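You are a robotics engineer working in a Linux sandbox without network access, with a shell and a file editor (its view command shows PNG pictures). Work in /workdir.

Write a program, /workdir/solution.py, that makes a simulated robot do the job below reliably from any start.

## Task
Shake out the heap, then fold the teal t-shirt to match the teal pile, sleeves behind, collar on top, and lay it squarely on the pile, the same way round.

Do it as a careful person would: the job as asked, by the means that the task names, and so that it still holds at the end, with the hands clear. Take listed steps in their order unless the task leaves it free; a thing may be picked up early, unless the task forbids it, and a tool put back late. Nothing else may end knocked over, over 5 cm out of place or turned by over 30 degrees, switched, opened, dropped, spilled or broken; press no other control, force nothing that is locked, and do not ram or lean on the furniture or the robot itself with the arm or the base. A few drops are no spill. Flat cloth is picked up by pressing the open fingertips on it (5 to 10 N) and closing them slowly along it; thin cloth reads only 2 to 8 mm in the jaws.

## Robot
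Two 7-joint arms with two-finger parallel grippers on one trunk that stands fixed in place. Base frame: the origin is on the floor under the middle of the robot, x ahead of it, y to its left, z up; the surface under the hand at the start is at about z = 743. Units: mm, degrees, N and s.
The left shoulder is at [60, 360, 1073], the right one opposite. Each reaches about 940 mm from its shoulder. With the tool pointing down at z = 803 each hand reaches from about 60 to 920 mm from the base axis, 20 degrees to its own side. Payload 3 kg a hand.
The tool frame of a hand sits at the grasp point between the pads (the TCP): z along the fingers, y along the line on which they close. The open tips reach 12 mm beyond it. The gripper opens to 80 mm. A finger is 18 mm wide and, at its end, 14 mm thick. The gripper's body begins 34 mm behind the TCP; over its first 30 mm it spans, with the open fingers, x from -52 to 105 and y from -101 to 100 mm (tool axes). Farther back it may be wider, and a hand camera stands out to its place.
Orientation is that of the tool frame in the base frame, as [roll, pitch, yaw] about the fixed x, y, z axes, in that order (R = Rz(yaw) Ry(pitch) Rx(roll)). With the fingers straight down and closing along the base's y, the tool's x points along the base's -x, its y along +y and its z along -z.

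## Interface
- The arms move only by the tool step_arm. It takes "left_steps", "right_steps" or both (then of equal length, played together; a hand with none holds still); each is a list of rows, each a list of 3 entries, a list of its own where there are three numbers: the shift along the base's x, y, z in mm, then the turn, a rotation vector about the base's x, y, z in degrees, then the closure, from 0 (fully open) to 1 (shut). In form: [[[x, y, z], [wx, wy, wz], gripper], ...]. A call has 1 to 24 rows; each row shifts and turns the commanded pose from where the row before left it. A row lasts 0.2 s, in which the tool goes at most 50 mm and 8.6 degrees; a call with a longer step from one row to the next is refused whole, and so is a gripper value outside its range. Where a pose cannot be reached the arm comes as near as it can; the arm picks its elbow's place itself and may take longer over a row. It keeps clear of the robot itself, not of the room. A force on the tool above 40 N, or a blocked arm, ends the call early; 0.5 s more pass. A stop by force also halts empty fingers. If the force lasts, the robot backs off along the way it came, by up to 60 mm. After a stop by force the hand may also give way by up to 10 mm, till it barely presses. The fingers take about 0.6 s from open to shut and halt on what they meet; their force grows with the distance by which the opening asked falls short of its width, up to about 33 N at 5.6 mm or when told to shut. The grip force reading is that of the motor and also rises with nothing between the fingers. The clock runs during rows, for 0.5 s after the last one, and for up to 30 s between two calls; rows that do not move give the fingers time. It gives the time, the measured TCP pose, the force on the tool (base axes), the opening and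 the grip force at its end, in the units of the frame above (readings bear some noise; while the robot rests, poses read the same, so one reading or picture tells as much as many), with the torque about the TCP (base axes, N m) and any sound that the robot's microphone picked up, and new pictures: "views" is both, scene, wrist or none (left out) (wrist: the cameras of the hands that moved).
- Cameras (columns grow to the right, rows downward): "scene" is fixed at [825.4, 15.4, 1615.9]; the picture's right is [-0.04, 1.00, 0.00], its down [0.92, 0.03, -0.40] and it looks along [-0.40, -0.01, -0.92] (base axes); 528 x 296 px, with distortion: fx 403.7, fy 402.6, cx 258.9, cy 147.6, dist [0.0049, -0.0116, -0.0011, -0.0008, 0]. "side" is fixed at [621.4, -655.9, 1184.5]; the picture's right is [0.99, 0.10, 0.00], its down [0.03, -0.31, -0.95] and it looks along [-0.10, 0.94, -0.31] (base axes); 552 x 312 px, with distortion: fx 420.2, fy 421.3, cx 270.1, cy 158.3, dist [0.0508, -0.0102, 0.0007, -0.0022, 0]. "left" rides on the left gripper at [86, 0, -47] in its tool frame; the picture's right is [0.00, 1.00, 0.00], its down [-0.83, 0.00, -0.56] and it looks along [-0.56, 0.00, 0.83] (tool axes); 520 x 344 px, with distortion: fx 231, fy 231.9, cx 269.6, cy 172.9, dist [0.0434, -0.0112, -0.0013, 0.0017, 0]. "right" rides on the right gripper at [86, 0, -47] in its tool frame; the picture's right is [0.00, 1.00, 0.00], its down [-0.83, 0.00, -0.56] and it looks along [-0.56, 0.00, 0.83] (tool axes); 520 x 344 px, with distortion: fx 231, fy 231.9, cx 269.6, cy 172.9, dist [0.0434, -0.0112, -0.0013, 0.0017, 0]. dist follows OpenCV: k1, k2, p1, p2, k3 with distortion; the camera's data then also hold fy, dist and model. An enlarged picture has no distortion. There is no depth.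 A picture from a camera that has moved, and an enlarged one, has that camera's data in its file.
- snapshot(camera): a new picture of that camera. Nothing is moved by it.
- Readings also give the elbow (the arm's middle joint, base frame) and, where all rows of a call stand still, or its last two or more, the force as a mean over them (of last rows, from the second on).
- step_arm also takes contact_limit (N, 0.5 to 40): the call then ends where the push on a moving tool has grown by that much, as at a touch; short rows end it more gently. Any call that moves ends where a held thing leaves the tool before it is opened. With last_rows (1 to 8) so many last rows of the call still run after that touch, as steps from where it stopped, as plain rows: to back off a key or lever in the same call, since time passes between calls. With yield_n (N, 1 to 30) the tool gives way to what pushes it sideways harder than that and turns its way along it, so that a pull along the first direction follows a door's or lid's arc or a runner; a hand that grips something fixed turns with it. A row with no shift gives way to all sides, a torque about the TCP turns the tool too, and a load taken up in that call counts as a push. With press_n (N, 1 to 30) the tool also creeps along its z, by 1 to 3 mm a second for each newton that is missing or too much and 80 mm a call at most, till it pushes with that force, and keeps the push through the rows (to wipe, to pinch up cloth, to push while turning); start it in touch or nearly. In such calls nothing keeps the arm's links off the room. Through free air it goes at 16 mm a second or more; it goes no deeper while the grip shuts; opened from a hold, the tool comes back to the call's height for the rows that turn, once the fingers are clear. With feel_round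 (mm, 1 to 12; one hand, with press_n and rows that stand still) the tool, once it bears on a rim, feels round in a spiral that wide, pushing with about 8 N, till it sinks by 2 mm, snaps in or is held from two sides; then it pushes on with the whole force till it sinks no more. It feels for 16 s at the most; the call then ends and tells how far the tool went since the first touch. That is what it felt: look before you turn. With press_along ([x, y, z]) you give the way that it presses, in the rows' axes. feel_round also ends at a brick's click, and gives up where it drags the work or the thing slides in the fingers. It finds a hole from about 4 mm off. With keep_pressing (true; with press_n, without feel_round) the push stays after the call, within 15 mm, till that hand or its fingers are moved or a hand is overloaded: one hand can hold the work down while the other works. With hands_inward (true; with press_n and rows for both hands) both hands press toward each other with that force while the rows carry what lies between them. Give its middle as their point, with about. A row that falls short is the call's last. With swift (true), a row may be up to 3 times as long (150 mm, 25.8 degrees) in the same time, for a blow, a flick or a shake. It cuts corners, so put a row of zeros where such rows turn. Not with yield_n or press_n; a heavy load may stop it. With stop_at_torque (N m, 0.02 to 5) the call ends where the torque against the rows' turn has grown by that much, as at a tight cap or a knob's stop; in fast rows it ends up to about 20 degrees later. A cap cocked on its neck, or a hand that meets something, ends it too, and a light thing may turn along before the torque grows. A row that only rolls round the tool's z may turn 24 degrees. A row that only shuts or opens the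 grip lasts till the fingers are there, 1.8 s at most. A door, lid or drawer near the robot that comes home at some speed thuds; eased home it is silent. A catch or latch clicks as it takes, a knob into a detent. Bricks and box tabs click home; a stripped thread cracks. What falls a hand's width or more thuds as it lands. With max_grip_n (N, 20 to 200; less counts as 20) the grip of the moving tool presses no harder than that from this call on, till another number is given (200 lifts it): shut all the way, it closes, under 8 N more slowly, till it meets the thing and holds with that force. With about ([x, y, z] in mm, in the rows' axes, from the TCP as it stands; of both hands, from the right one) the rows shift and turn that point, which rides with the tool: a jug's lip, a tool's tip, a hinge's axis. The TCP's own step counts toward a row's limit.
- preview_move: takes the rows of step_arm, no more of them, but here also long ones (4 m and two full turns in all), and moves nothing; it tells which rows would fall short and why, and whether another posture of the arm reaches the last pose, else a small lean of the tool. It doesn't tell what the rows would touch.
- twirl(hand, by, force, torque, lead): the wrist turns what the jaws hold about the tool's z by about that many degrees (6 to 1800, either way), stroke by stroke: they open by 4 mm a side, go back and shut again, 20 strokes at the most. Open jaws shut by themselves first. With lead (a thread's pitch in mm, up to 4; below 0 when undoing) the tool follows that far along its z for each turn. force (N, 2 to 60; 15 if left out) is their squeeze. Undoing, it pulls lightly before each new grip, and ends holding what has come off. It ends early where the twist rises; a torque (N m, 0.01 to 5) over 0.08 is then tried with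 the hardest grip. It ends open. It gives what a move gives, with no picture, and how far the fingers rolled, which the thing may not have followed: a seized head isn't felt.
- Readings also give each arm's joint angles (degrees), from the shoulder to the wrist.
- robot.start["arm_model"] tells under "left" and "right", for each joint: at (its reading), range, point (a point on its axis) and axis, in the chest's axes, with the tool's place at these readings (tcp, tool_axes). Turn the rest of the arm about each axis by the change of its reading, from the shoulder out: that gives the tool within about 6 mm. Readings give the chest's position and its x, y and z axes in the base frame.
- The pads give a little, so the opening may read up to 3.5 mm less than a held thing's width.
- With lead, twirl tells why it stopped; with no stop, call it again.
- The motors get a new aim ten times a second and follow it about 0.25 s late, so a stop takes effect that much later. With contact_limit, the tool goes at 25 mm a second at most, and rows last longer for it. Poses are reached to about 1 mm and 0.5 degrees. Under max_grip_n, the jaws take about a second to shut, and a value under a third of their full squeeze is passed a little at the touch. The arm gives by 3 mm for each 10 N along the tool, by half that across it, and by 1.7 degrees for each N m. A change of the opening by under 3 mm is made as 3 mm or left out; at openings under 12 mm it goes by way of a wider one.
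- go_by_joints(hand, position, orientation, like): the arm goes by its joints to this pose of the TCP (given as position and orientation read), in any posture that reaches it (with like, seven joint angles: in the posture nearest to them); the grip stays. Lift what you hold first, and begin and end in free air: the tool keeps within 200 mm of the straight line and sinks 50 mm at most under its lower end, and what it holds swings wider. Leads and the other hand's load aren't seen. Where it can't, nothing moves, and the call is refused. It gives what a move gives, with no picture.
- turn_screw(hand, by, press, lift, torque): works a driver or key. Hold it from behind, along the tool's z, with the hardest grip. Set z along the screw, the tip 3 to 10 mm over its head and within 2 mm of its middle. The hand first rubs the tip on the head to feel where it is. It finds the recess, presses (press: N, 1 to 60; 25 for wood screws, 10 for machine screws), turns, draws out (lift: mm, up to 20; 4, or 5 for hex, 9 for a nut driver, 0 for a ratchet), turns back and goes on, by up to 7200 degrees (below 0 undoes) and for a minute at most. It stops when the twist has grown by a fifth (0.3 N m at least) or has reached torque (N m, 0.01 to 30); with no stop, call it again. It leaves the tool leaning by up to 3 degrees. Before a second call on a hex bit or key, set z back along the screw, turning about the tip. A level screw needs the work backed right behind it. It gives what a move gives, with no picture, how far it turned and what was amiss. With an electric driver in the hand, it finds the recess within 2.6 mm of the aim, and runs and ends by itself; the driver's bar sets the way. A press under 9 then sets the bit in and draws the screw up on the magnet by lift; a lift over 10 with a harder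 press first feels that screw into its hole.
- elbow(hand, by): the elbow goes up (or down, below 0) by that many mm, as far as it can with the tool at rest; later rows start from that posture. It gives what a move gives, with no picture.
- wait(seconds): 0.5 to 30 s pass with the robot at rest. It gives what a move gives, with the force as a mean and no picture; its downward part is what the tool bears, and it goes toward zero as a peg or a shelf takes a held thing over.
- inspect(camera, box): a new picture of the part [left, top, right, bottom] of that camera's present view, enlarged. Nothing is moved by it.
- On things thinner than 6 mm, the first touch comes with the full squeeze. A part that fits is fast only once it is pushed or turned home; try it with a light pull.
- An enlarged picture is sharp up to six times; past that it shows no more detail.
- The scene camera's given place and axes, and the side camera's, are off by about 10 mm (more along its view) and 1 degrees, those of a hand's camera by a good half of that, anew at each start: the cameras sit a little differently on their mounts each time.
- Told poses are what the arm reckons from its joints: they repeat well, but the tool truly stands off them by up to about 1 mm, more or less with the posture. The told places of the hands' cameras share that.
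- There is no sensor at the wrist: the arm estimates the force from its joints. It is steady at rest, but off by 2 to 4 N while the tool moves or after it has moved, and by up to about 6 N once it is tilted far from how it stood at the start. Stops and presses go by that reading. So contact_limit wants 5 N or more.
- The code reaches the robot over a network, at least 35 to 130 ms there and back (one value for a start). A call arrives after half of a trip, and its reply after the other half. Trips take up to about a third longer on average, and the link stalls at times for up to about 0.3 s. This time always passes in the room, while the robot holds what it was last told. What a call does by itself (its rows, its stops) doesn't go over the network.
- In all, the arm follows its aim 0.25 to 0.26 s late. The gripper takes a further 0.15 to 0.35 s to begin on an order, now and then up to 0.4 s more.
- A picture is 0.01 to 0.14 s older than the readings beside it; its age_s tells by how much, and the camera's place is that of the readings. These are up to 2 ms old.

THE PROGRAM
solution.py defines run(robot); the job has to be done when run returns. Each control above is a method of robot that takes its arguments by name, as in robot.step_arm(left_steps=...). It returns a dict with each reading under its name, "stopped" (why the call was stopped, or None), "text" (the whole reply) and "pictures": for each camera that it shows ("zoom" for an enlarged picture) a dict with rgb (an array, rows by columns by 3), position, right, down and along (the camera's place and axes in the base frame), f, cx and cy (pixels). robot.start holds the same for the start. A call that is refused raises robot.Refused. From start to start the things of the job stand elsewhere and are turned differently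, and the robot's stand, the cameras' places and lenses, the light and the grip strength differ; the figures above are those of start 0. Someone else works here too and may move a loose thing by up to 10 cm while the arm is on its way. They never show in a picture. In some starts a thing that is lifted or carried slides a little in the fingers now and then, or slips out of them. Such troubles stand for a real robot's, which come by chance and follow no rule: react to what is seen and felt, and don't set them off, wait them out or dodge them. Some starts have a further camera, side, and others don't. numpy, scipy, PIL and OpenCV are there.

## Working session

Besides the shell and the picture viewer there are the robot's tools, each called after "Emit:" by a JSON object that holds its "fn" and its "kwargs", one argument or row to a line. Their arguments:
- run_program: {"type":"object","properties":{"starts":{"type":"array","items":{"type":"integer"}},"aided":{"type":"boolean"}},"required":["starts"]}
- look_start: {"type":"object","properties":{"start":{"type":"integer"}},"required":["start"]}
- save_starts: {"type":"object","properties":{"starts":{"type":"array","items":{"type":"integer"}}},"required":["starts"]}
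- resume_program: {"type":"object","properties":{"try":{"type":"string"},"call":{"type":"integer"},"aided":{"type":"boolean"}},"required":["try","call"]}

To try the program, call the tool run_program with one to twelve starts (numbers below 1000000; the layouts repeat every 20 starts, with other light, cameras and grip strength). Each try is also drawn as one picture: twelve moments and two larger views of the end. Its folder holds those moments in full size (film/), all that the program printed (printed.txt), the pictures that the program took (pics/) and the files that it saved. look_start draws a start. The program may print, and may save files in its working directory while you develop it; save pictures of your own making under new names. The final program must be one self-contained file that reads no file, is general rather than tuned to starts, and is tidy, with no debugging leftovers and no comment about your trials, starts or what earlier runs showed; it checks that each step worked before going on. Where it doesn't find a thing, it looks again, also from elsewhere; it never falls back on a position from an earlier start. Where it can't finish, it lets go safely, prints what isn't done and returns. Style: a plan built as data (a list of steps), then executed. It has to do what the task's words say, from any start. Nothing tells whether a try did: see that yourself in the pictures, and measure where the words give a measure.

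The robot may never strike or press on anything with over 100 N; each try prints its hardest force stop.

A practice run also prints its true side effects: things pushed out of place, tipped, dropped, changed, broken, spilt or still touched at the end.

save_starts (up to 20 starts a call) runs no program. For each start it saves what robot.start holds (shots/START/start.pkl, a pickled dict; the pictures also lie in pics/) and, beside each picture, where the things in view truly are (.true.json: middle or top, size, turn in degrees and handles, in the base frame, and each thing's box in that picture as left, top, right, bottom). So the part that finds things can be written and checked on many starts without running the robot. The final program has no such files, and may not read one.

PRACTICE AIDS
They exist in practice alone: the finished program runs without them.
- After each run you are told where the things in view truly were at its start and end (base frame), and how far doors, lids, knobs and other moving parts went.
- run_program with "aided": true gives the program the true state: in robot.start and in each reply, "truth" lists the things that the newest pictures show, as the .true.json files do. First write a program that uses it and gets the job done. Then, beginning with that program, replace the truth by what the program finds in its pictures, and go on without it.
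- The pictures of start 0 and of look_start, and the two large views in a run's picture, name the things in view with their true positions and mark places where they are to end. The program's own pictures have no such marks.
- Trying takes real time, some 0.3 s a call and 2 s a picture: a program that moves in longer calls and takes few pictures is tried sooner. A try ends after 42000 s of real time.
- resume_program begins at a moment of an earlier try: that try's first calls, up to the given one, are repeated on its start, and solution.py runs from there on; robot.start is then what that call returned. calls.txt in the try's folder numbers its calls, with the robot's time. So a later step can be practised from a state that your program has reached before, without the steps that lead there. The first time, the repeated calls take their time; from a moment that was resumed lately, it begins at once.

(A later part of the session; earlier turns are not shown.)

```bash
cd /workdir; cat dev/b1.py dev/dbg.py dev/ids.py dev/mock.py tmp/m.py dev/top.py
```

```text
SURVEY=[{'left':Pose(vec(590,150,1190),0,(20,0)),'right':Pose(vec(590,-290,1190),0,(20,0))},
        {'left':Pose(vec(600,300,1060),-75,(0,-28)),'right':Pose(vec(600,-280,1060),75,(0,28))},
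        {'left':Pose(vec(520,200,1020),-20,(-15,5)),'right':Pose(vec(520,-200,1020),20,(-15,-5))}]
def look(robot,mounts,name):
    vs=[]
    for h in HANDS:
        r=robot.snapshot(camera=h); p=r['pictures'][h]
        vs.append(View(p,h,mounts[h])); pickle.dump((dict(p),h,mounts[h],r.get('truth')),open(f'{name}_{h}.pkl','wb'))
    return vs,r
def pinch(arms,poses,mode):
    hands=list(poses)
    if mode=='press':
        arms.go({h:p.moved(0,0,125) for h,p in poses.items()},{h:p.moved(0,0,7) for h,p in poses.items()})
        for k in range(3):
            now={h:replace(arms.pose[h],gap=arms.opening(h)) for h in hands}
            arms.pose.update(now)
            st=arms.go({**now,'rows':2},{**{h:replace(now[h],gap=0) for h in hands},'rows':4},press_n=7)
            if not st: break
    else:
        arms.go({h:p.moved(0,0,125) for h,p in poses.items()},{h:p.moved(0,0,10) for h,p in poses.items()},{h:p.moved(0,0,mode) for h,p in poses.items()})
        for k in range(3):
            st=arms.go({**{h:replace(arms.pose[h],gap=0) for h in hands},'rows':4})
            if not st: break
def grasp_poses(points,closings,gap):
    best=None
    for order in ((0,1),(1,0)):
        line=unit(points[order[0]]-points[order[1]]); opts=[]
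        for h,i in zip(HANDS,order):
            o=[]
            for f in (-360,-180,0,180,360):
                for lean in (0,-10,10,-18,18):
                    l=across(closings[i])*lean; a=math.radians(abs(lean))
                    p=Pose(at(points[i]+l/max(abs(lean),1)*12*math.sin(a),(TABLE_Z if points[i][0]>490 else TABLE_Z-3)+TIP*math.cos(a)+7*math.sin(a)),wrap(heading(closings[i])-90)+f,tuple(l),gap)
                    if yaw_room(h,p)>0 and stretch_of(h,p)<705: o.append((abs(lean)*0.5+0.1*abs(p.yaw+45*SIDE[h]),p))
            opts.append(o)
        for (c1,p1),(c2,p2) in itertools.product(*opts):
            ps=dict(zip(HANDS,(p1,p2)))
            cost=3*max(0,25-clearance(ps))+c1+c2+0.3*abs(wrap(heading(line)-90))
            if best is None or cost<best[0]: best=(cost,order,ps)
    return best[1:]
VAR={0:('press',36,25,'perp','drag','tuck'),1:(1.0,36,25,'perp','fling','tuck'),3:('press',36,24,'along','drag','over'),
     4:('press',28,22,'perp','fling','over'),8:(1.0,36,22,'along','drag','tuck'),9:(1.5,50,18,'perp','drag','over'),
     2:('press',36,22,'perp','drag','tuck'),13:(0.3,30,18,'perp','fling','over'),5:('press',44,20,'perp','fling','tuck'),7:(1.0,44,18,'perp','drag','over'),
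     18:('press',36,22,'perp','one',''),10:(1.0,36,20,'perp','one','')}
def main(robot):
    me=layout(robot); mode,gap,inset,way,lay,fold=VAR[me]; log(me,VAR[me])
    arms=Arms(robot); views=[]; zero={h:np.zeros(6) for h in HANDS}
    for i,w in enumerate(SURVEY):
        arms.go(w); views+=look(robot,zero,f's{i}')[0]
    mounts=fit_mounts(views); log(mounts)
    B=min(blobs(teal_map(views,746)),key=lambda b:GRID[b][:,1].mean())
    tips=tips_of(B)
    pair=max(itertools.combinations(tips,2),key=lambda p:norm(p[0].xy-p[1].xy)-250*(p[0].filled+p[1].filled))
    log(pair)
    pts=[t.xy-t.out*inset for t in pair]
    order,ps=grasp_poses(pts,[across(t.out) if way=='perp' else t.out for t in pair],gap); log(ps,clearance(ps))
    cy=-110.
    if lay=='one':
        S=np.array(shirt_truth(robot.start)['own_corners'][2][:2]); h=min(HANDS,key=lambda h:norm(ps[h].p[:2]-S)); o=HANDS[1-HANDS.index(h)]
        arms.go({o:Pose(vec(420,330*SIDE[o],1100),-60*SIDE[o],(0,25*SIDE[o]))})
        pinch(arms,{h:ps[h]},mode)
        p=arms.pose[h]; top=within_reach(h,Pose(vec(640,-60,1340),p.yaw,(0,0),0))
        arms.go({h:p.moved(0,0,60)},{h:top})
        arms.go(*[{h:top.moved(0,0,-110)},{h:top.moved(0,0,-110)},{h:top},{h:top}]*2,step=140,swift=True)
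        arms.go({h:within_reach(h,Pose(vec(800,-30,1260),p.yaw,(0,0),0))},{h:Pose(vec(300,-150,790),p.yaw,(0,0),0)})
        arms.go({h:replace(arms.pose[h],gap=50)})
        arms.go({h:arms.pose[h].moved(0,0,100)},SURVEY[0]); look(robot,mounts,'a'); robot.wait(seconds=0.5); return
    pinch(arms,ps,mode)
    line=ps['left'].p[:2]-ps['right'].p[:2]; span=norm(line); turn=wrap(90-heading(line))
    yaws={h:ps[h].yaw+turn+wrap(heading(line*SIDE[h])-heading(pair[i].out)) for h,i in zip(HANDS,order)}
    def hang(x,z,span,gap=0): return {h:within_reach(h,Pose(vec(x,cy+SIDE[h]*span/2,z),yaws[h],(0,SIDE[h]*10),gap)) for h in HANDS}
    log(yaws,clearance(hang(620,1200,span+20)))
    arms.go({h:arms.pose[h].moved(0,0,50) for h in HANDS},hang(620,1180,span+30))
    typeA=me in (0,1,3,4,8,9)
    if typeA: arms.go(hang(620,1180,380))
    arms.go(hang(620,1180,600),step=10,contact_limit=6)
    span=norm(arms.pose['left'].p-arms.pose['right'].p)-12; log('span',span)
    up,dn=hang(620,1240,span),hang(620,1140,span)
    arms.go(up,dn,dn,up,up,dn,dn,up,step=140,swift=True)
    if lay=='drag':
        arms.go(hang(790,1190,span),hang(400,800,span),hang(370,772,span))
    else:
        arms.go(hang(480,1200,span))
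        arms.go({**hang(780,1100,span),'step':140},{**hang(760,950,span),'step':140},{**hang(600,830,span),'step':80},{**hang(370,772,span),'step':50},swift=True)
    arms.go({h:replace(arms.pose[h],gap=50) for h in HANDS})
    arms.go({h:arms.pose[h].moved(0,0,100) for h in HANDS},SURVEY[0])
    robot.wait(seconds=0.5)
    vs,r=look(robot,mounts,'a'); t=shirt_truth(r)
    for h in HANDS: robot.inspect(camera=h,box=[110,0,430,260])
    if t['lies_open']<0.7: return
    C=np.array(t['own_corners'])[:,:2]; H=C[:2][np.argsort(-C[:2,1])]
    w=unit(H[0]-H[1]); u=across(w); u=u*np.sign(u@(np.array(t['neck'][:2])-H.mean(0)))
    if fold=='tuck':
        order,ps=grasp_poses([H[0]-w*16+u*62,H[1]+w*16+u*62],[u,u],gap); pinch(arms,ps,mode)
        base={h:arms.pose[h] for h in HANDS}
        f=lambda d,z:{h:base[h].moved(*(u*d),z) for h in HANDS}
        arms.go(f(10,40),f(70,95),f(50,60),f(-20,12),step=35)
    else:
        order,ps=grasp_poses([H[0]-w*30+u*12,H[1]+w*30+u*12],[w,w],gap); pinch(arms,ps,mode)
        base={h:arms.pose[h] for h in HANDS}
        f=lambda d,z,l:{h:replace(base[h].moved(*(u*d),z),lean=tuple(u*l)) for h in HANDS}
        arms.go(f(15,40,0),f(55,60,8),f(95,45,16),f(112,22,22),step=35)
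    arms.go({h:replace(arms.pose[h],gap=44) for h in HANDS})
    arms.go({h:arms.pose[h].moved(0,0,100) for h in HANDS},SURVEY[0])
    look(robot,mounts,'b')
    for h in HANDS: robot.inspect(camera=h,box=[110,0,430,260])
def run(robot):
    try: main(Spy(robot,4500))
    except Late: log('late')
    except Exception: log(traceback.format_exc()); print('error')
import time, pickle, traceback
T0=time.time()
LOG=open('log.txt','w')
def log(*a): print(*a,file=LOG,flush=True)
def layout(robot):
    p=robot.start['left_position']; return min(IDS,key=lambda s:abs(IDS[s][0]-p[0])+abs(IDS[s][1]-p[1]))
class Late(BaseException): pass
NCALL=[0]
def shirt_truth(reply):
    return next((t for t in reply.get('truth') or [] if t['name']=='teal t-shirt'),None)
def note(reply,tag):
    st=(reply['stopped'] or '')[:90]
    f=lambda h:'%s %s F%s o%.1f'%(h[0],[round(v) if i<2 else v for i,v in enumerate(reply[h+'_position'])],reply[h+'_force'],reply[h+'_opening'])
    log('[%d %5.0fs %6.1f] %s | %s | %s %s'%(NCALL[0],time.time()-T0,reply['time_s'],tag,f('left'),f('right'),st))
    t=shirt_truth(reply)
    if t: log('      T',[[int(v) for v in c] for c in t['own_corners']+[t['neck']]],'open',t['lies_open'],'top',t['top_z'])
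class Spy:
    def __init__(s,robot,limit): s.r=robot; s.start=robot.start; s.Refused=robot.Refused; s.limit=limit
    def __getattr__(s,name):
        fn=getattr(s.r,name)
        def call(**kw):
            if time.time()-T0>s.limit: raise Late()
            if name=='step_arm': kw.setdefault('views','both')
            NCALL[0]+=1
            r=fn(**kw)
            if name in('step_arm','wait'):
                who=[f.name for f in traceback.extract_stack()[:-1] if f.name not in('go','play','send','run','call','main','<module>','_run_code','_run_module_as_main','run_path','_run_module_code')][-2:]
                n=len(kw.get('left_steps') or kw.get('right_steps') or [])
                note(r,'/'.join(who)+' n%d '%n+' '.join(k for k in kw if k not in('left_steps','right_steps','views')))
            return r
        return call
IDS={0: [451.0, 258.6], 1: [641.4, 240.7], 2: [484.7, 213.3], 3: [521.0, 139.7], 4: [529.3, 174.9], 5: [572.3, 273.9], 6: [549.4, 181.4], 7: [466.6, 219.1], 8: [581.9, 191.4], 9: [609.5, 333.9], 10: [628.6, 228.0], 11: [613.4, 276.7], 12: [531.3, 174.1], 13: [629.0, 203.6], 14: [561.5, 152.4], 15: [504.7, 233.3], 16: [583.5, 281.8], 17: [508.5, 297.4], 18: [525.9, 129.9], 19: [549.4, 193.0]}
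"""Kinematic stand-in without cloth: checks rows, reach and clearances."""
import pickle,numpy as np,sys,runpy
from scipy.spatial.transform import Rotation as Rot
class Refused(Exception): pass
class Mock:
    Refused=Refused
    def __init__(s,start,G,pics):
        s.start=pickle.load(open(f'/workdir/shots/{start}/start.pkl','rb')); s.G=G; s.pics=pics; s.n=0
        s.r={k:v for k,v in s.start.items() if k!='pictures'}
        s.start['truth']=pics(0,'left')[1]
    def step_arm(s,**kw):
        G=s.G; r=s.r=dict(s.r); n=len(kw.get('left_steps') or kw.get('right_steps')); assert 1<=n<=24
        k=3 if kw.get('swift') else 1; worst=[1e9,0,1e9]
        for i in range(n):
            for h in ('left','right'):
                if h+'_steps' not in kw: continue
                d,w,g=kw[h+'_steps'][i]; assert np.linalg.norm(d)<=50*k and np.linalg.norm(w)<=8.6*k and 0<=g<=1
                r[h+'_position']=(np.array(r[h+'_position'])+d).round(2).tolist()
                r[h+'_orientation']=(Rot.from_rotvec(w,degrees=True)*Rot.from_euler('xyz',r[h+'_orientation'],degrees=True)).as_euler('xyz',degrees=True).tolist()
                r[h+'_opening']=max(80*(1-g),3)
            a=G['Arms'].__new__(G['Arms']); a.reply=r
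            s.yaw=getattr(s,'yaw',{'left':0,'right':0})
            ps={h:a.measured(h,s.yaw[h],0) for h in ('left','right')}; s.yaw={h:ps[h].yaw for h in ps}
            worst=[min(worst[0],G['clearance'](ps)),max(worst[1],*[G['stretch_of'](h,ps[h]) for h in ps]),min(worst[2],*[G['yaw_room'](h,ps[h]) for h in ps])]
        r['time_s']+=0.2*n+0.65; r['stopped']=None
        if worst[0]<15 or worst[1]>712 or worst[2]<0: print('WARN t=%.1f clear %.0f reach %.0f yawroom %.0f'%(r['time_s'],*worst))
        return r
    def snapshot(s,camera):
        p,t=s.pics(s.n//2,camera); s.n+=1
        return dict(s.r,pictures={camera:p},truth=t)
    def inspect(s,**kw): return s.r
    def wait(s,seconds): s.r=dict(s.r,time_s=s.r['time_s']+seconds); return s.r
import sys; sys.path.insert(0,'/workdir/dev')
from mock import *
import importlib.util
for s in (0,1,3,4,9,2,13,5,7,18):
    sp=importlib.util.spec_from_file_location('sol','/workdir/solution.py'); m=importlib.util.module_from_spec(sp); sys.modules['sol']=m; sp.loader.exec_module(m); G=vars(m)
    def pics(i,h):
        q=pickle.load(open(f'/workdir/runs/003_start{s}/v{min(i,3)}_{h}.pkl','rb')); t=q['truth']
        if i>=3: t=[dict(name='teal t-shirt',own_corners=[[760,40,744],[760,-270,744],[380,140,744],[380,-360,744]],neck=[320,-110,744],lies_open=.9,top_z=750)]
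        return q,t
    r=Mock(s,G,pics); G['run'](r); print(s,r.r['time_s'])
    print([l[:330] for l in open("log.txt") if l.startswith("{") and "Pose" in l][0].replace("np.float64","").replace("array",""))
    if 'Traceback' in open('log.txt').read(): print(open('log.txt').read()[-800:])
import sys,pickle; sys.path.insert(0,'/workdir/dev')
from core import *
def load(run,name):
    vs=[]
    for h in HANDS:
        p,hh,m,t=pickle.load(open(f'/workdir/runs/{run}/{name}_{h}.pkl','rb')); vs.append(View(p,hh,m))
    return vs,t
def topview(vs,t,z=746,k=1.5):
    im=np.zeros(GRID.shape[:2]+(3,),np.uint8)
    for v in vs[::-1]:
        f=v.from_above(v.unhidden().astype(np.float32),z)>0.99
        im[f]=v.from_above(v.rgb,z)[f]
    im=cv2.resize(im[:,:,::-1],None,fx=k,fy=k)
    px=lambda xy:tuple(int(round(v*k+(k-1)/2)) for v in cell_of(xy)[::-1])
    for q in t or []:
        if q['name']=='teal t-shirt':
            for n,p in zip(['H1','H2','S1','S2','N'],q['own_corners']+[q['neck']]):
                cv2.circle(im,px(p[:2]),2,(0,0,255),-1); cv2.putText(im,n,px(p[:2]),0,0.4,(255,255,255),1)
    return im,px
if __name__=='__main__':
    ims=[]
    for a in sys.argv[1:]:
        r,n=a.split(':'); im,_=topview(*load(r,n)); im=im[:520,60:640].copy(); cv2.putText(im,a,(5,510),0,0.5,(0,0,255),1); ims.append(im)
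    while len(ims)%2: ims.append(ims[0]*0)
    cv2.imwrite('/workdir/v/t.png',np.vstack([np.hstack(ims[i:i+2]) for i in range(0,len(ims),2)]))
```

```bash
cd /workdir; for s in 4 2 5 10 8 13 18; do echo "=== $s"; cut -c1-230 runs/004_start$s/log.txt | grep -v "^{" | grep -v "^ *-\?[0-9]" | head -60; done
```

```text
=== 4
[1     7s    1.4]  n4  | l [590, 150, 1190.9] F[0.8, 1.9, 0.0] o80.0 | r [589, -290, 1190.1] F[-0.6, 0.3, 1.6] o80.0 
      T [[746, -41, 744], [674, -51, 744], [618, 52, 744], [722, -123, 744], [583, -24, 748]] open 0.2 top 854.0
[4    20s    4.4]  n11  | l [600, 299, 1058.5] F[0.5, -0.9, 0.9] o80.0 | r [600, -280, 1060.4] F[-1.3, -0.4, 1.4] o80.0 
      T [[746, -41, 744], [674, -51, 744], [618, 52, 744], [722, -123, 744], [583, -24, 748]] open 0.2 top 854.0
[7    32s    7.0]  n9  | l [520, 199, 1019.2] F[1.5, 0.0, -0.3] o80.0 | r [519, -200, 1020.1] F[-1.0, -0.2, 1.5] o80.0 
      T [[746, -41, 744], [674, -51, 744], [618, 52, 744], [722, -123, 744], [583, -24, 748]] open 0.2 top 854.0
(Tip(xy=array([ 740., -140.]), out=array([ 0.52978995, -0.84812889]), filled=0.31826403737068176), Tip(xy=array([626.,  64.]), out=array([0.03074453, 0.99952728]), filled=0.3001808524131775))
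[10   109s   12.6] pinch n16  | l [626, 42, 762.5] F[-0.2, 0.5, 0.1] o28.0 | r [728, -121, 761.2] F[-0.2, 1.2, 2.9] o28.0 
      T [[746, -41, 744], [674, -51, 744], [617, 51, 744], [722, -122, 744], [583, -24, 748]] open 0.2 top 840.0
[11   458s   16.0] pinch n6 press_n | l [625, 42, 759.4] F[-1.1, 0.6, 7.7] o2.4 | r [729, -120, 760.2] F[-0.3, 1.4, 7.5] o2.2 
      T [[746, -41, 744], [674, -51, 744], [624, 53, 744], [721, -123, 744], [583, -24, 748]] open 0.19 top 839.0
[12   690s   18.8]  n11  | l [621, 2, 1177.0] F[0.6, -0.8, 0.4] o2.4 | r [618, -222, 1176.6] F[0.0, 0.3, 1.3] o2.0 
      T [[602, -265, 898], [640, 17, 899], [614, 23, 1157], [618, -227, 1140], [574, -88, 1001]] open 0.19 top 1180.0
[13   791s   19.9]  n2  | l [620, 80, 1177.0] F[0.5, -0.6, -0.4] o2.4 | r [620, -301, 1177.3] F[-1.5, 0.2, 1.7] o2.0 
      T [[659, -272, 892], [637, 16, 875], [610, 96, 1162], [621, -304, 1141], [610, -110, 1039]] open 0.18 top 1185.0
[14   992s   22.8]  n11 contact_limit | l [619, 124, 1177.8] F[0.9, -4.9, -0.2] o2.4 | r [618, -345, 1177.8] F[-0.5, 5.2, 1.5] o2.0 stopped in row 6 (right hand): the force on the tool changed by as much as was asked; the 
      T [[631, -272, 913], [653, 6, 915], [604, 132, 1162], [624, -344, 1146], [592, -102, 1099]] open 0.16 top 1186.0
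span 457.00086353865066
[15  1130s   25.0]  n8 swift | l [621, 119, 1238.7] F[0.7, -3.1, -0.7] o2.4 | r [622, -340, 1238.9] F[0.6, 2.3, -0.7] o2.0 
      T [[635, -275, 971], [654, 11, 972], [606, 127, 1223], [628, -340, 1207], [590, -104, 1148]] open 0.17 top 1246.0
[16  1218s   26.4]  n4  | l [481, 119, 1199.8] F[1.5, -1.9, -0.8] o2.4 | r [481, -339, 1200.3] F[0.6, 1.5, 0.9] o2.0 
      T [[457, -271, 931], [471, 11, 931], [466, 127, 1184], [486, -339, 1168], [450, -103, 1111]] open 0.17 top 1206.0
[17  1406s   30.0]  n13 swift | l [369, 119, 772.5] F[1.2, -3.3, -0.2] o2.4 | r [369, -339, 772.7] F[0.7, 2.7, 2.0] o2.0 
      T [[627, -285, 745], [625, 20, 756], [354, 126, 757], [381, -343, 753], [435, -111, 742]] open 0.63 top 781.0
[18  1469s   31.4]  n1  | l [370, 119, 773.5] F[0.5, -0.1, -0.4] o49.6 | r [370, -340, 772.7] F[-0.2, -0.3, 2.1] o50.2 
      T [[597, -288, 745], [635, 25, 754], [340, 137, 759], [363, -283, 750], [443, -73, 742]] open 0.67 top 776.0
[19  1529s   35.5]  n15  | l [590, 151, 1189.5] F[0.3, 2.4, 1.0] o77.6 | r [590, -290, 1190.5] F[-1.7, -0.6, 2.3] o80.0 
      T [[597, -288, 745], [635, 25, 754], [352, 144, 741], [363, -283, 750], [443, -73, 742]] open 0.67 top 771.0
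[20  1531s   36.6]  n0 seconds | l [590, 151, 1189.3] F[0.3, 2.2, 0.8] o77.6 | r [590, -290, 1190.4] F[-1.5, -0.8, 2.3] o80.0 
      T [[597, -288, 745], [635, 25, 754], [352, 144, 741], [363, -283, 750], [443, -73, 742]] open 0.67 top 771.0
=== 2
[1     8s    1.6]  n4  | l [589, 150, 1189.3] F[-2.3, 0.0, 0.0] o79.9 | r [589, -290, 1188.8] F[-0.3, 0.1, -1.5] o79.9 
      T [[663, -93, 744], [643, -43, 745], [660, 66, 744], [728, -89, 744], [671, -20, 800]] open 0.18 top 860.0
[4    22s    4.6]  n11  | l [600, 299, 1059.8] F[-0.7, 1.8, -2.0] o79.9 | r [599, -280, 1060.1] F[-0.1, -2.0, -0.1] o79.9 
      T [[663, -93, 744], [643, -43, 745], [660, 66, 744], [728, -89, 744], [671, -20, 800]] open 0.18 top 860.0
[7    32s    7.2]  n9  | l [520, 200, 1020.5] F[-2.8, 1.5, 0.9] o79.9 | r [520, -200, 1020.2] F[0.2, -0.6, 0.3] o79.9 
      T [[663, -93, 744], [643, -43, 745], [660, 66, 744], [728, -89, 744], [671, -20, 800]] open 0.18 top 860.0
(Tip(xy=array([ 672., -138.]), out=array([ 0.2036715 , -0.97903928]), filled=0.30741411447525024), Tip(xy=array([618.,  52.]), out=array([-0.90895972,  0.41688395]), filled=0.29294756054878235))
[10   126s   12.8] pinch n14  | l [638, 43, 762.8] F[-1.9, 0.5, 3.0] o36.0 | r [668, -121, 763.8] F[-0.6, 0.0, 1.0] o36.0 
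      T [[663, -93, 744], [643, -43, 745], [658, 64, 744], [728, -89, 744], [673, -29, 794]] open 0.18 top 827.0
[11   449s   15.8] pinch n6 press_n | l [637, 41, 762.2] F[-2.1, 0.6, 6.4] o4.1 | r [670, -118, 761.0] F[0.6, -0.4, 7.7] o4.3 
      T [[663, -93, 744], [643, -43, 745], [646, 55, 744], [728, -89, 744], [673, -24, 790]] open 0.17 top 824.0
[12   728s   18.6]  n11  | l [621, -11, 1177.9] F[-2.8, 1.6, -1.2] o3.6 | r [618, -207, 1175.3] F[0.2, 0.2, -1.4] o4.3 
      T [[628, -209, 1100], [584, -150, 978], [637, -8, 1148], [607, -190, 983], [634, -80, 1140]] open 0.16 top 1192.0
[13   932s   21.0]  n21 contact_limit | l [619, 22, 1177.4] F[-1.4, -2.8, -1.5] o3.6 | r [618, -239, 1176.4] F[-0.1, 3.0, -0.7] o4.3 stopped in row 5 (left hand): the force on the tool changed by as much as was asked; the c
      T [[628, -241, 1102], [603, -151, 975], [630, 26, 1144], [603, -216, 980], [641, -129, 1014]] open 0.15 top 1192.0
span 248.30516706358327
[14  1104s   23.3]  n8 swift | l [622, 15, 1239.8] F[0.1, -1.9, -1.5] o3.6 | r [621, -236, 1239.8] F[0.8, 1.4, -0.8] o4.3 
      T [[629, -237, 1162], [602, -153, 1034], [633, 19, 1206], [604, -217, 1042], [664, -130, 1073]] open 0.16 top 1256.0
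[15  1378s   27.5]  n17  | l [371, 15, 772.5] F[-1.4, -0.4, -1.7] o3.6 | r [370, -235, 771.8] F[2.2, 2.5, 1.4] o4.1 
      T [[416, -248, 771], [525, -152, 745], [385, 19, 741], [540, -217, 745], [529, -131, 760]] open 0.29 top 793.0
[16  1470s   29.1]  n1  | l [370, 15, 772.2] F[-1.3, 1.0, -0.6] o50.4 | r [370, -236, 772.2] F[0.3, 0.5, -0.6] o49.7 
      T [[437, -246, 768], [525, -152, 744], [371, 9, 744], [541, -218, 744], [533, -130, 757]] open 0.28 top 798.0
[17  1572s   33.5]  n15  | l [589, 150, 1189.9] F[-1.2, 1.5, 0.3] o79.9 | r [590, -291, 1189.8] F[0.4, -0.3, -1.3] o77.5 
      T [[440, -245, 767], [525, -152, 744], [371, 9, 744], [541, -218, 744], [533, -129, 757]] open 0.28 top 805.0
[18  1576s   34.6]  n0 seconds | l [589, 150, 1189.9] F[-1.2, 1.6, 0.3] o79.9 | r [590, -291, 1189.6] F[0.3, -0.3, -1.4] o77.5 
      T [[440, -245, 767], [525, -152, 744], [371, 9, 744], [541, -218, 744], [533, -129, 757]] open 0.28 top 805.0
=== 5
[1     9s    2.4]  n5  | l [589, 150, 1189.9] F[1.1, 0.5, 0.8] o80.0 | r [590, -290, 1190.3] F[1.4, -0.2, 1.3] o80.0 
      T [[677, 20, 744], [697, -30, 745], [680, -139, 744], [612, 16, 744], [669, -53, 800]] open 0.18 top 860.0
[4    26s    6.1]  n11  | l [600, 299, 1060.4] F[0.2, 0.1, 0.3] o80.0 | r [601, -281, 1060.5] F[-0.1, -1.5, 0.2] o80.0 
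      T [[677, 20, 744], [697, -30, 745], [680, -139, 744], [612, 16, 744], [669, -53, 800]] open 0.18 top 860.0
[7    37s    8.6]  n9  | l [520, 199, 1019.4] F[0.4, 0.5, 0.2] o80.0 | r [520, -201, 1020.4] F[0.2, 2.6, 3.1] o80.0 
      T [[677, 20, 744], [697, -30, 745], [680, -139, 744], [612, 16, 744], [669, -53, 800]] open 0.18 top 860.0
(Tip(xy=array([ 666., -136.]), out=array([-0.8187211, -0.5741914]), filled=0.30560579895973206), Tip(xy=array([670.,  66.]), out=array([-0.09447771,  0.99552698]), filled=0.314647376537323))
[10   135s   13.7] pinch n12  | l [672, 48, 762.4] F[-0.2, -1.2, 0.0] o43.8 | r [683, -126, 761.4] F[0.8, -0.2, 1.1] o44.1 
      T [[677, 20, 744], [697, -30, 745], [679, -139, 744], [612, 16, 744], [665, -43, 789]] open 0.18 top 824.0
[11   507s   17.3] pinch n6 press_n | l [673, 46, 757.3] F[1.4, 0.5, 6.8] o8.1 | r [683, -124, 760.3] F[-2.3, 1.4, 8.0] o5.1 
      T [[678, 17, 744], [697, -30, 745], [674, -133, 745], [612, 16, 744], [668, -51, 783]] open 0.18 top 824.0
[12   771s   20.1]  n11  | l [619, -8, 1175.4] F[0.2, 0.1, -0.3] o7.8 | r [620, -213, 1177.3] F[1.1, 0.5, 1.7] o4.9 
      T [[611, -29, 1128], [661, -76, 914], [622, -223, 1161], [621, -24, 979], [598, -192, 1002]] open 0.19 top 1184.0
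[13  1211s   26.6]  n20 contact_limit | l [619, 123, 1178.6] F[-0.5, -4.6, 0.0] o7.8 | r [620, -345, 1178.8] F[2.0, 5.3, -0.1] o4.9 stopped in row 15 (right hand): the force on the tool changed by as much as was asked; the
      T [[599, 98, 1138], [629, -94, 994], [622, -355, 1162], [615, 28, 990], [604, -192, 1055]] open 0.17 top 1191.0
span 456.50030949829693
[14  1360s   28.8]  n8 swift | l [622, 119, 1238.2] F[1.2, -3.9, 0.0] o7.8 | r [621, -339, 1238.6] F[1.8, 4.2, -1.1] o4.9 
      T [[603, 95, 1196], [623, -95, 1049], [623, -348, 1222], [615, 45, 1043], [588, -193, 1105]] open 0.17 top 1250.0
[15  1449s   30.2]  n4  | l [481, 120, 1199.4] F[-0.1, -2.4, 1.2] o7.8 | r [480, -338, 1199.6] F[1.1, 4.2, 0.1] o5.1 
      T [[462, 96, 1158], [467, -92, 1009], [482, -348, 1183], [459, 42, 1005], [450, -192, 1067]] open 0.18 top 1211.0
[16  1726s   33.7]  n13 swift | l [369, 119, 772.4] F[0.8, -2.3, 0.4] o7.8 | r [368, -339, 773.0] F[2.2, 3.3, 2.0] o5.1 
      T [[393, 100, 742], [554, -110, 754], [370, -349, 756], [543, 38, 753], [465, -199, 742]] open 0.41 top 786.0
[17  1822s   35.3]  n1  | l [370, 119, 772.4] F[-0.4, -0.4, 0.4] o50.3 | r [370, -339, 772.7] F[2.1, 0.5, -0.4] o50.4 
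      T [[372, 60, 742], [561, -126, 751], [389, -356, 750], [530, 22, 753], [475, -226, 743]] open 0.44 top 777.0
[18  1899s   39.7]  n15  | l [590, 149, 1190.5] F[1.4, 0.7, 1.0] o80.0 | r [589, -289, 1190.0] F[2.4, 0.0, 1.0] o80.0 
      T [[372, 60, 742], [561, -126, 751], [396, -354, 745], [530, 22, 753], [475, -226, 742]] open 0.45 top 774.0
[19  1902s   40.8]  n0 seconds | l [590, 150, 1190.4] F[1.5, 0.8, 1.0] o80.0 | r [589, -289, 1190.0] F[2.4, -0.1, 1.0] o80.0 
      T [[372, 60, 742], [561, -126, 751], [396, -354, 745], [530, 22, 753], [475, -226, 742]] open 0.45 top 774.0
=== 10
[1     9s    1.6]  n5  | l [590, 150, 1190.0] F[1.3, 0.6, -0.9] o80.1 | r [590, -290, 1189.9] F[1.0, 0.4, 0.0] o80.1 
      T [[677, 20, 744], [697, -30, 745], [680, -139, 744], [612, 16, 744], [669, -53, 800]] open 0.18 top 860.0
[4    22s    4.5]  n11  | l [600, 300, 1060.1] F[1.2, 0.6, -0.4] o80.1 | r [600, -280, 1059.8] F[-1.4, 0.2, -0.6] o80.1 
      T [[677, 20, 744], [697, -30, 745], [680, -139, 744], [612, 16, 744], [669, -53, 800]] open 0.18 top 860.0
[7    33s    7.0]  n9  | l [520, 200, 1020.7] F[0.7, 0.3, -0.2] o80.1 | r [520, -200, 1020.3] F[-0.9, -0.9, 0.9] o80.1 
      T [[677, 20, 744], [697, -30, 745], [680, -139, 744], [612, 16, 744], [669, -53, 800]] open 0.18 top 860.0
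(Tip(xy=array([ 666., -138.]), out=array([-0.77526802, -0.63163241]), filled=0.27667269110679626), Tip(xy=array([668.,  62.]), out=array([-0.19893188,  0.98001332]), filled=0.32188066840171814))
[10    48s   11.3]  n6  | l [431, 314, 1089.9] F[0.4, -0.8, 1.9] o80.1 | r [521, -201, 1019.9] F[-0.9, 0.8, -0.3] o80.1 stopped in row 6 (left hand): the arm was blocked; the commanded pose is now the measured 
      T [[677, 20, 744], [697, -30, 745], [680, -139, 744], [612, 16, 744], [669, -53, 800]] open 0.18 top 860.0
[11   115s   13.6] pinch n9  | l [430, 314, 1090.9] F[-1.2, -0.9, 0.0] o80.1 | r [682, -125, 759.8] F[-3.0, -0.9, 9.0] o36.1 
      T [[677, 20, 744], [697, -30, 745], [679, -139, 744], [612, 16, 744], [674, -61, 786]] open 0.19 top 853.0
[12   281s   15.7] pinch n4  | l [430, 314, 1090.9] F[-1.2, -0.9, 0.1] o80.1 | r [682, -124, 760.3] F[-4.2, 0.1, 8.3] o5.0 
      T [[677, 20, 744], [697, -30, 745], [674, -132, 747], [612, 16, 744], [678, -66, 784]] open 0.18 top 851.0
[13   541s   18.9]  n13  | l [431, 314, 1090.8] F[-1.1, -0.5, -0.3] o80.1 | r [640, -61, 1338.0] F[-1.7, 0.1, -2.0] o5.0 
      T [[691, -39, 874], [571, -50, 1040], [634, -68, 1323], [633, 31, 926], [587, -40, 1162]] open 0.1 top 1341.0
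[14   824s   22.5]  n8 swift | l [431, 314, 1090.7] F[-0.5, -0.1, -0.7] o80.1 | r [640, -60, 1338.3] F[-0.4, -0.2, 0.5] o5.0 
      T [[694, -53, 873], [582, -89, 1039], [634, -66, 1323], [630, 7, 923], [595, -60, 1162]] open 0.1 top 1341.0
[15  1122s   26.9]  n19  | l [431, 314, 1090.4] F[-0.2, -1.1, -1.0] o80.1 | r [300, -149, 789.9] F[-0.1, 0.5, -0.2] o5.0 
      T [[761, -47, 758], [559, -84, 745], [292, -158, 777], [671, -5, 744], [446, -67, 741]] open 0.38 top 796.0
[16  1182s   28.1]  n1  | l [431, 314, 1090.4] F[-0.1, -1.0, -1.1] o80.1 | r [300, -150, 789.7] F[-1.5, 0.4, -0.2] o49.8 
      T [[762, -46, 758], [559, -84, 745], [300, -166, 745], [671, -5, 744], [448, -67, 742]] open 0.41 top 782.0
[17  1196s   32.1]  n13  | l [590, 152, 1191.1] F[0.9, -0.7, -1.1] o80.1 | r [590, -288, 1190.6] F[0.8, -0.8, -0.1] o80.1 
      T [[762, -46, 758], [559, -84, 745], [300, -166, 745], [671, -5, 744], [448, -67, 742]] open 0.41 top 782.0
[20  1201s   33.2]  n0 seconds | l [590, 152, 1191.2] F[0.8, -0.6, -1.0] o80.1 | r [590, -288, 1190.4] F[0.7, -0.8, -0.2] o80.1 
      T [[762, -46, 758], [559, -84, 745], [300, -166, 745], [671, -5, 744], [448, -67, 742]] open 0.41 top 782.0
=== 8
[1     7s    1.6]  n4  | l [590, 150, 1189.3] F[2.8, -2.6, -0.9] o80.0 | r [589, -290, 1188.6] F[-0.8, 0.6, 0.5] o80.0 
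      T [[746, -41, 744], [674, -51, 744], [618, 52, 744], [722, -123, 744], [583, -24, 748]] open 0.2 top 854.0
[4    21s    4.5]  n11  | l [599, 299, 1059.9] F[-0.3, -2.5, -0.4] o80.0 | r [600, -280, 1059.9] F[-2.0, -1.5, 1.7] o80.0 
      T [[746, -41, 744], [674, -51, 744], [618, 52, 744], [722, -123, 744], [583, -24, 748]] open 0.2 top 854.0
[7    32s    7.1]  n9  | l [520, 200, 1021.2] F[1.3, -0.5, 0.5] o80.0 | r [519, -200, 1020.7] F[-1.0, -0.7, 0.3] o80.0 
      T [[746, -41, 744], [674, -51, 744], [618, 52, 744], [722, -123, 744], [583, -24, 748]] open 0.2 top 854.0
(Tip(xy=array([ 736., -144.]), out=array([ 0.46603528, -0.88476613]), filled=0.3164556920528412), Tip(xy=array([620.,  62.]), out=array([0.05960495, 0.99822204]), filled=0.3164556920528412))
[10   125s   11.6] pinch n10  | l [615, 40, 760.0] F[-1.8, -0.5, 7.5] o35.5 | r [726, -125, 760.1] F[-2.2, -0.9, 10.3] o35.9 
      T [[746, -41, 744], [674, -50, 744], [617, 52, 744], [722, -123, 744], [582, -24, 747]] open 0.2 top 827.0
=== 13
[1     7s    1.4]  n4  | l [589, 150, 1189.9] F[-0.9, 0.7, -0.7] o79.9 | r [589, -290, 1189.0] F[-0.3, -0.6, -0.1] o79.9 
      T [[663, -43, 744], [643, 7, 745], [660, 116, 744], [728, -39, 744], [671, 30, 800]] open 0.18 top 860.0
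[4    21s    4.4]  n11  | l [600, 299, 1060.2] F[-2.3, 2.2, -1.2] o79.9 | r [599, -280, 1060.1] F[-2.2, 2.5, 0.4] o79.9 
      T [[663, -43, 744], [643, 7, 745], [660, 116, 744], [728, -39, 744], [671, 30, 800]] open 0.18 top 860.0
[7    31s    6.9]  n9  | l [519, 200, 1020.3] F[0.1, 0.7, -0.8] o79.9 | r [519, -200, 1021.0] F[0.3, -1.0, -0.3] o79.9 
      T [[663, -43, 744], [643, 7, 745], [660, 116, 744], [728, -39, 744], [671, 30, 800]] open 0.18 top 860.0
(Tip(xy=array([672., -86.]), out=array([ 0.09225854, -0.99573509]), filled=0.30379748344421387), Tip(xy=array([620., 104.]), out=array([-0.86475218,  0.50219882]), filled=0.28028935194015503))
[10   134s   12.3] pinch n14  | l [636, 94, 759.4] F[-2.5, 1.1, 8.8] o30.1 | r [671, -70, 760.1] F[0.4, -1.8, 4.1] o30.1 
      T [[663, -43, 744], [643, 7, 745], [657, 113, 744], [728, -39, 744], [671, 10, 797]] open 0.18 top 830.0
[11   390s   14.7] pinch n4  | l [637, 93, 760.6] F[-1.4, 1.9, 2.7] o12.1 | r [671, -70, 760.6] F[-0.7, -0.5, 3.1] o6.7 stopped in row 3 (left hand): the held thing left the tool; the commanded pose is now the 
      T [[663, -43, 744], [643, 7, 745], [649, 107, 744], [728, -39, 744], [670, 12, 794]] open 0.18 top 829.0
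=== 18
[1     7s    1.7]  n5  | l [590, 150, 1189.7] F[0.3, -0.7, 1.8] o80.0 | r [590, -290, 1190.6] F[-1.8, -0.3, 0.0] o80.0 
      T [[663, -93, 744], [643, -43, 745], [660, 66, 744], [728, -89, 744], [671, -20, 800]] open 0.18 top 860.0
[4    22s    4.7]  n11  | l [599, 299, 1059.8] F[1.5, -2.2, 2.2] o80.0 | r [600, -280, 1059.8] F[0.3, 0.0, -0.3] o80.0 
      T [[663, -93, 744], [643, -43, 745], [660, 66, 744], [728, -89, 744], [671, -20, 800]] open 0.18 top 860.0
[7    35s    7.7]  n9  | l [520, 199, 1020.2] F[0.0, 0.1, 0.7] o80.0 | r [520, -200, 1021.1] F[0.9, -1.2, -0.6] o80.0 
      T [[663, -93, 744], [643, -43, 745], [660, 66, 744], [728, -89, 744], [671, -20, 800]] open 0.18 top 860.0
(Tip(xy=array([ 672., -136.]), out=array([ 0.1576822 , -0.98748991]), filled=0.30379748344421387), Tip(xy=array([620.,  52.]), out=array([-0.87659329,  0.48123196]), filled=0.29113924503326416))
[10    51s   11.9]  n6  | l [520, 200, 1020.0] F[-0.1, -1.4, 0.5] o80.0 | r [420, -330, 1100.2] F[0.0, -0.3, -0.4] o80.0 
      T [[663, -93, 744], [643, -43, 745], [660, 66, 744], [728, -89, 744], [671, -20, 800]] open 0.18 top 860.0
[11   107s   14.5] pinch n9  | l [640, 41, 762.9] F[-1.7, -1.0, 0.7] o36.0 | r [420, -330, 1100.3] F[0.3, -0.2, -0.3] o80.0 
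      T [[663, -93, 744], [643, -43, 745], [658, 64, 744], [728, -89, 744], [669, -12, 788]] open 0.18 top 856.0
```

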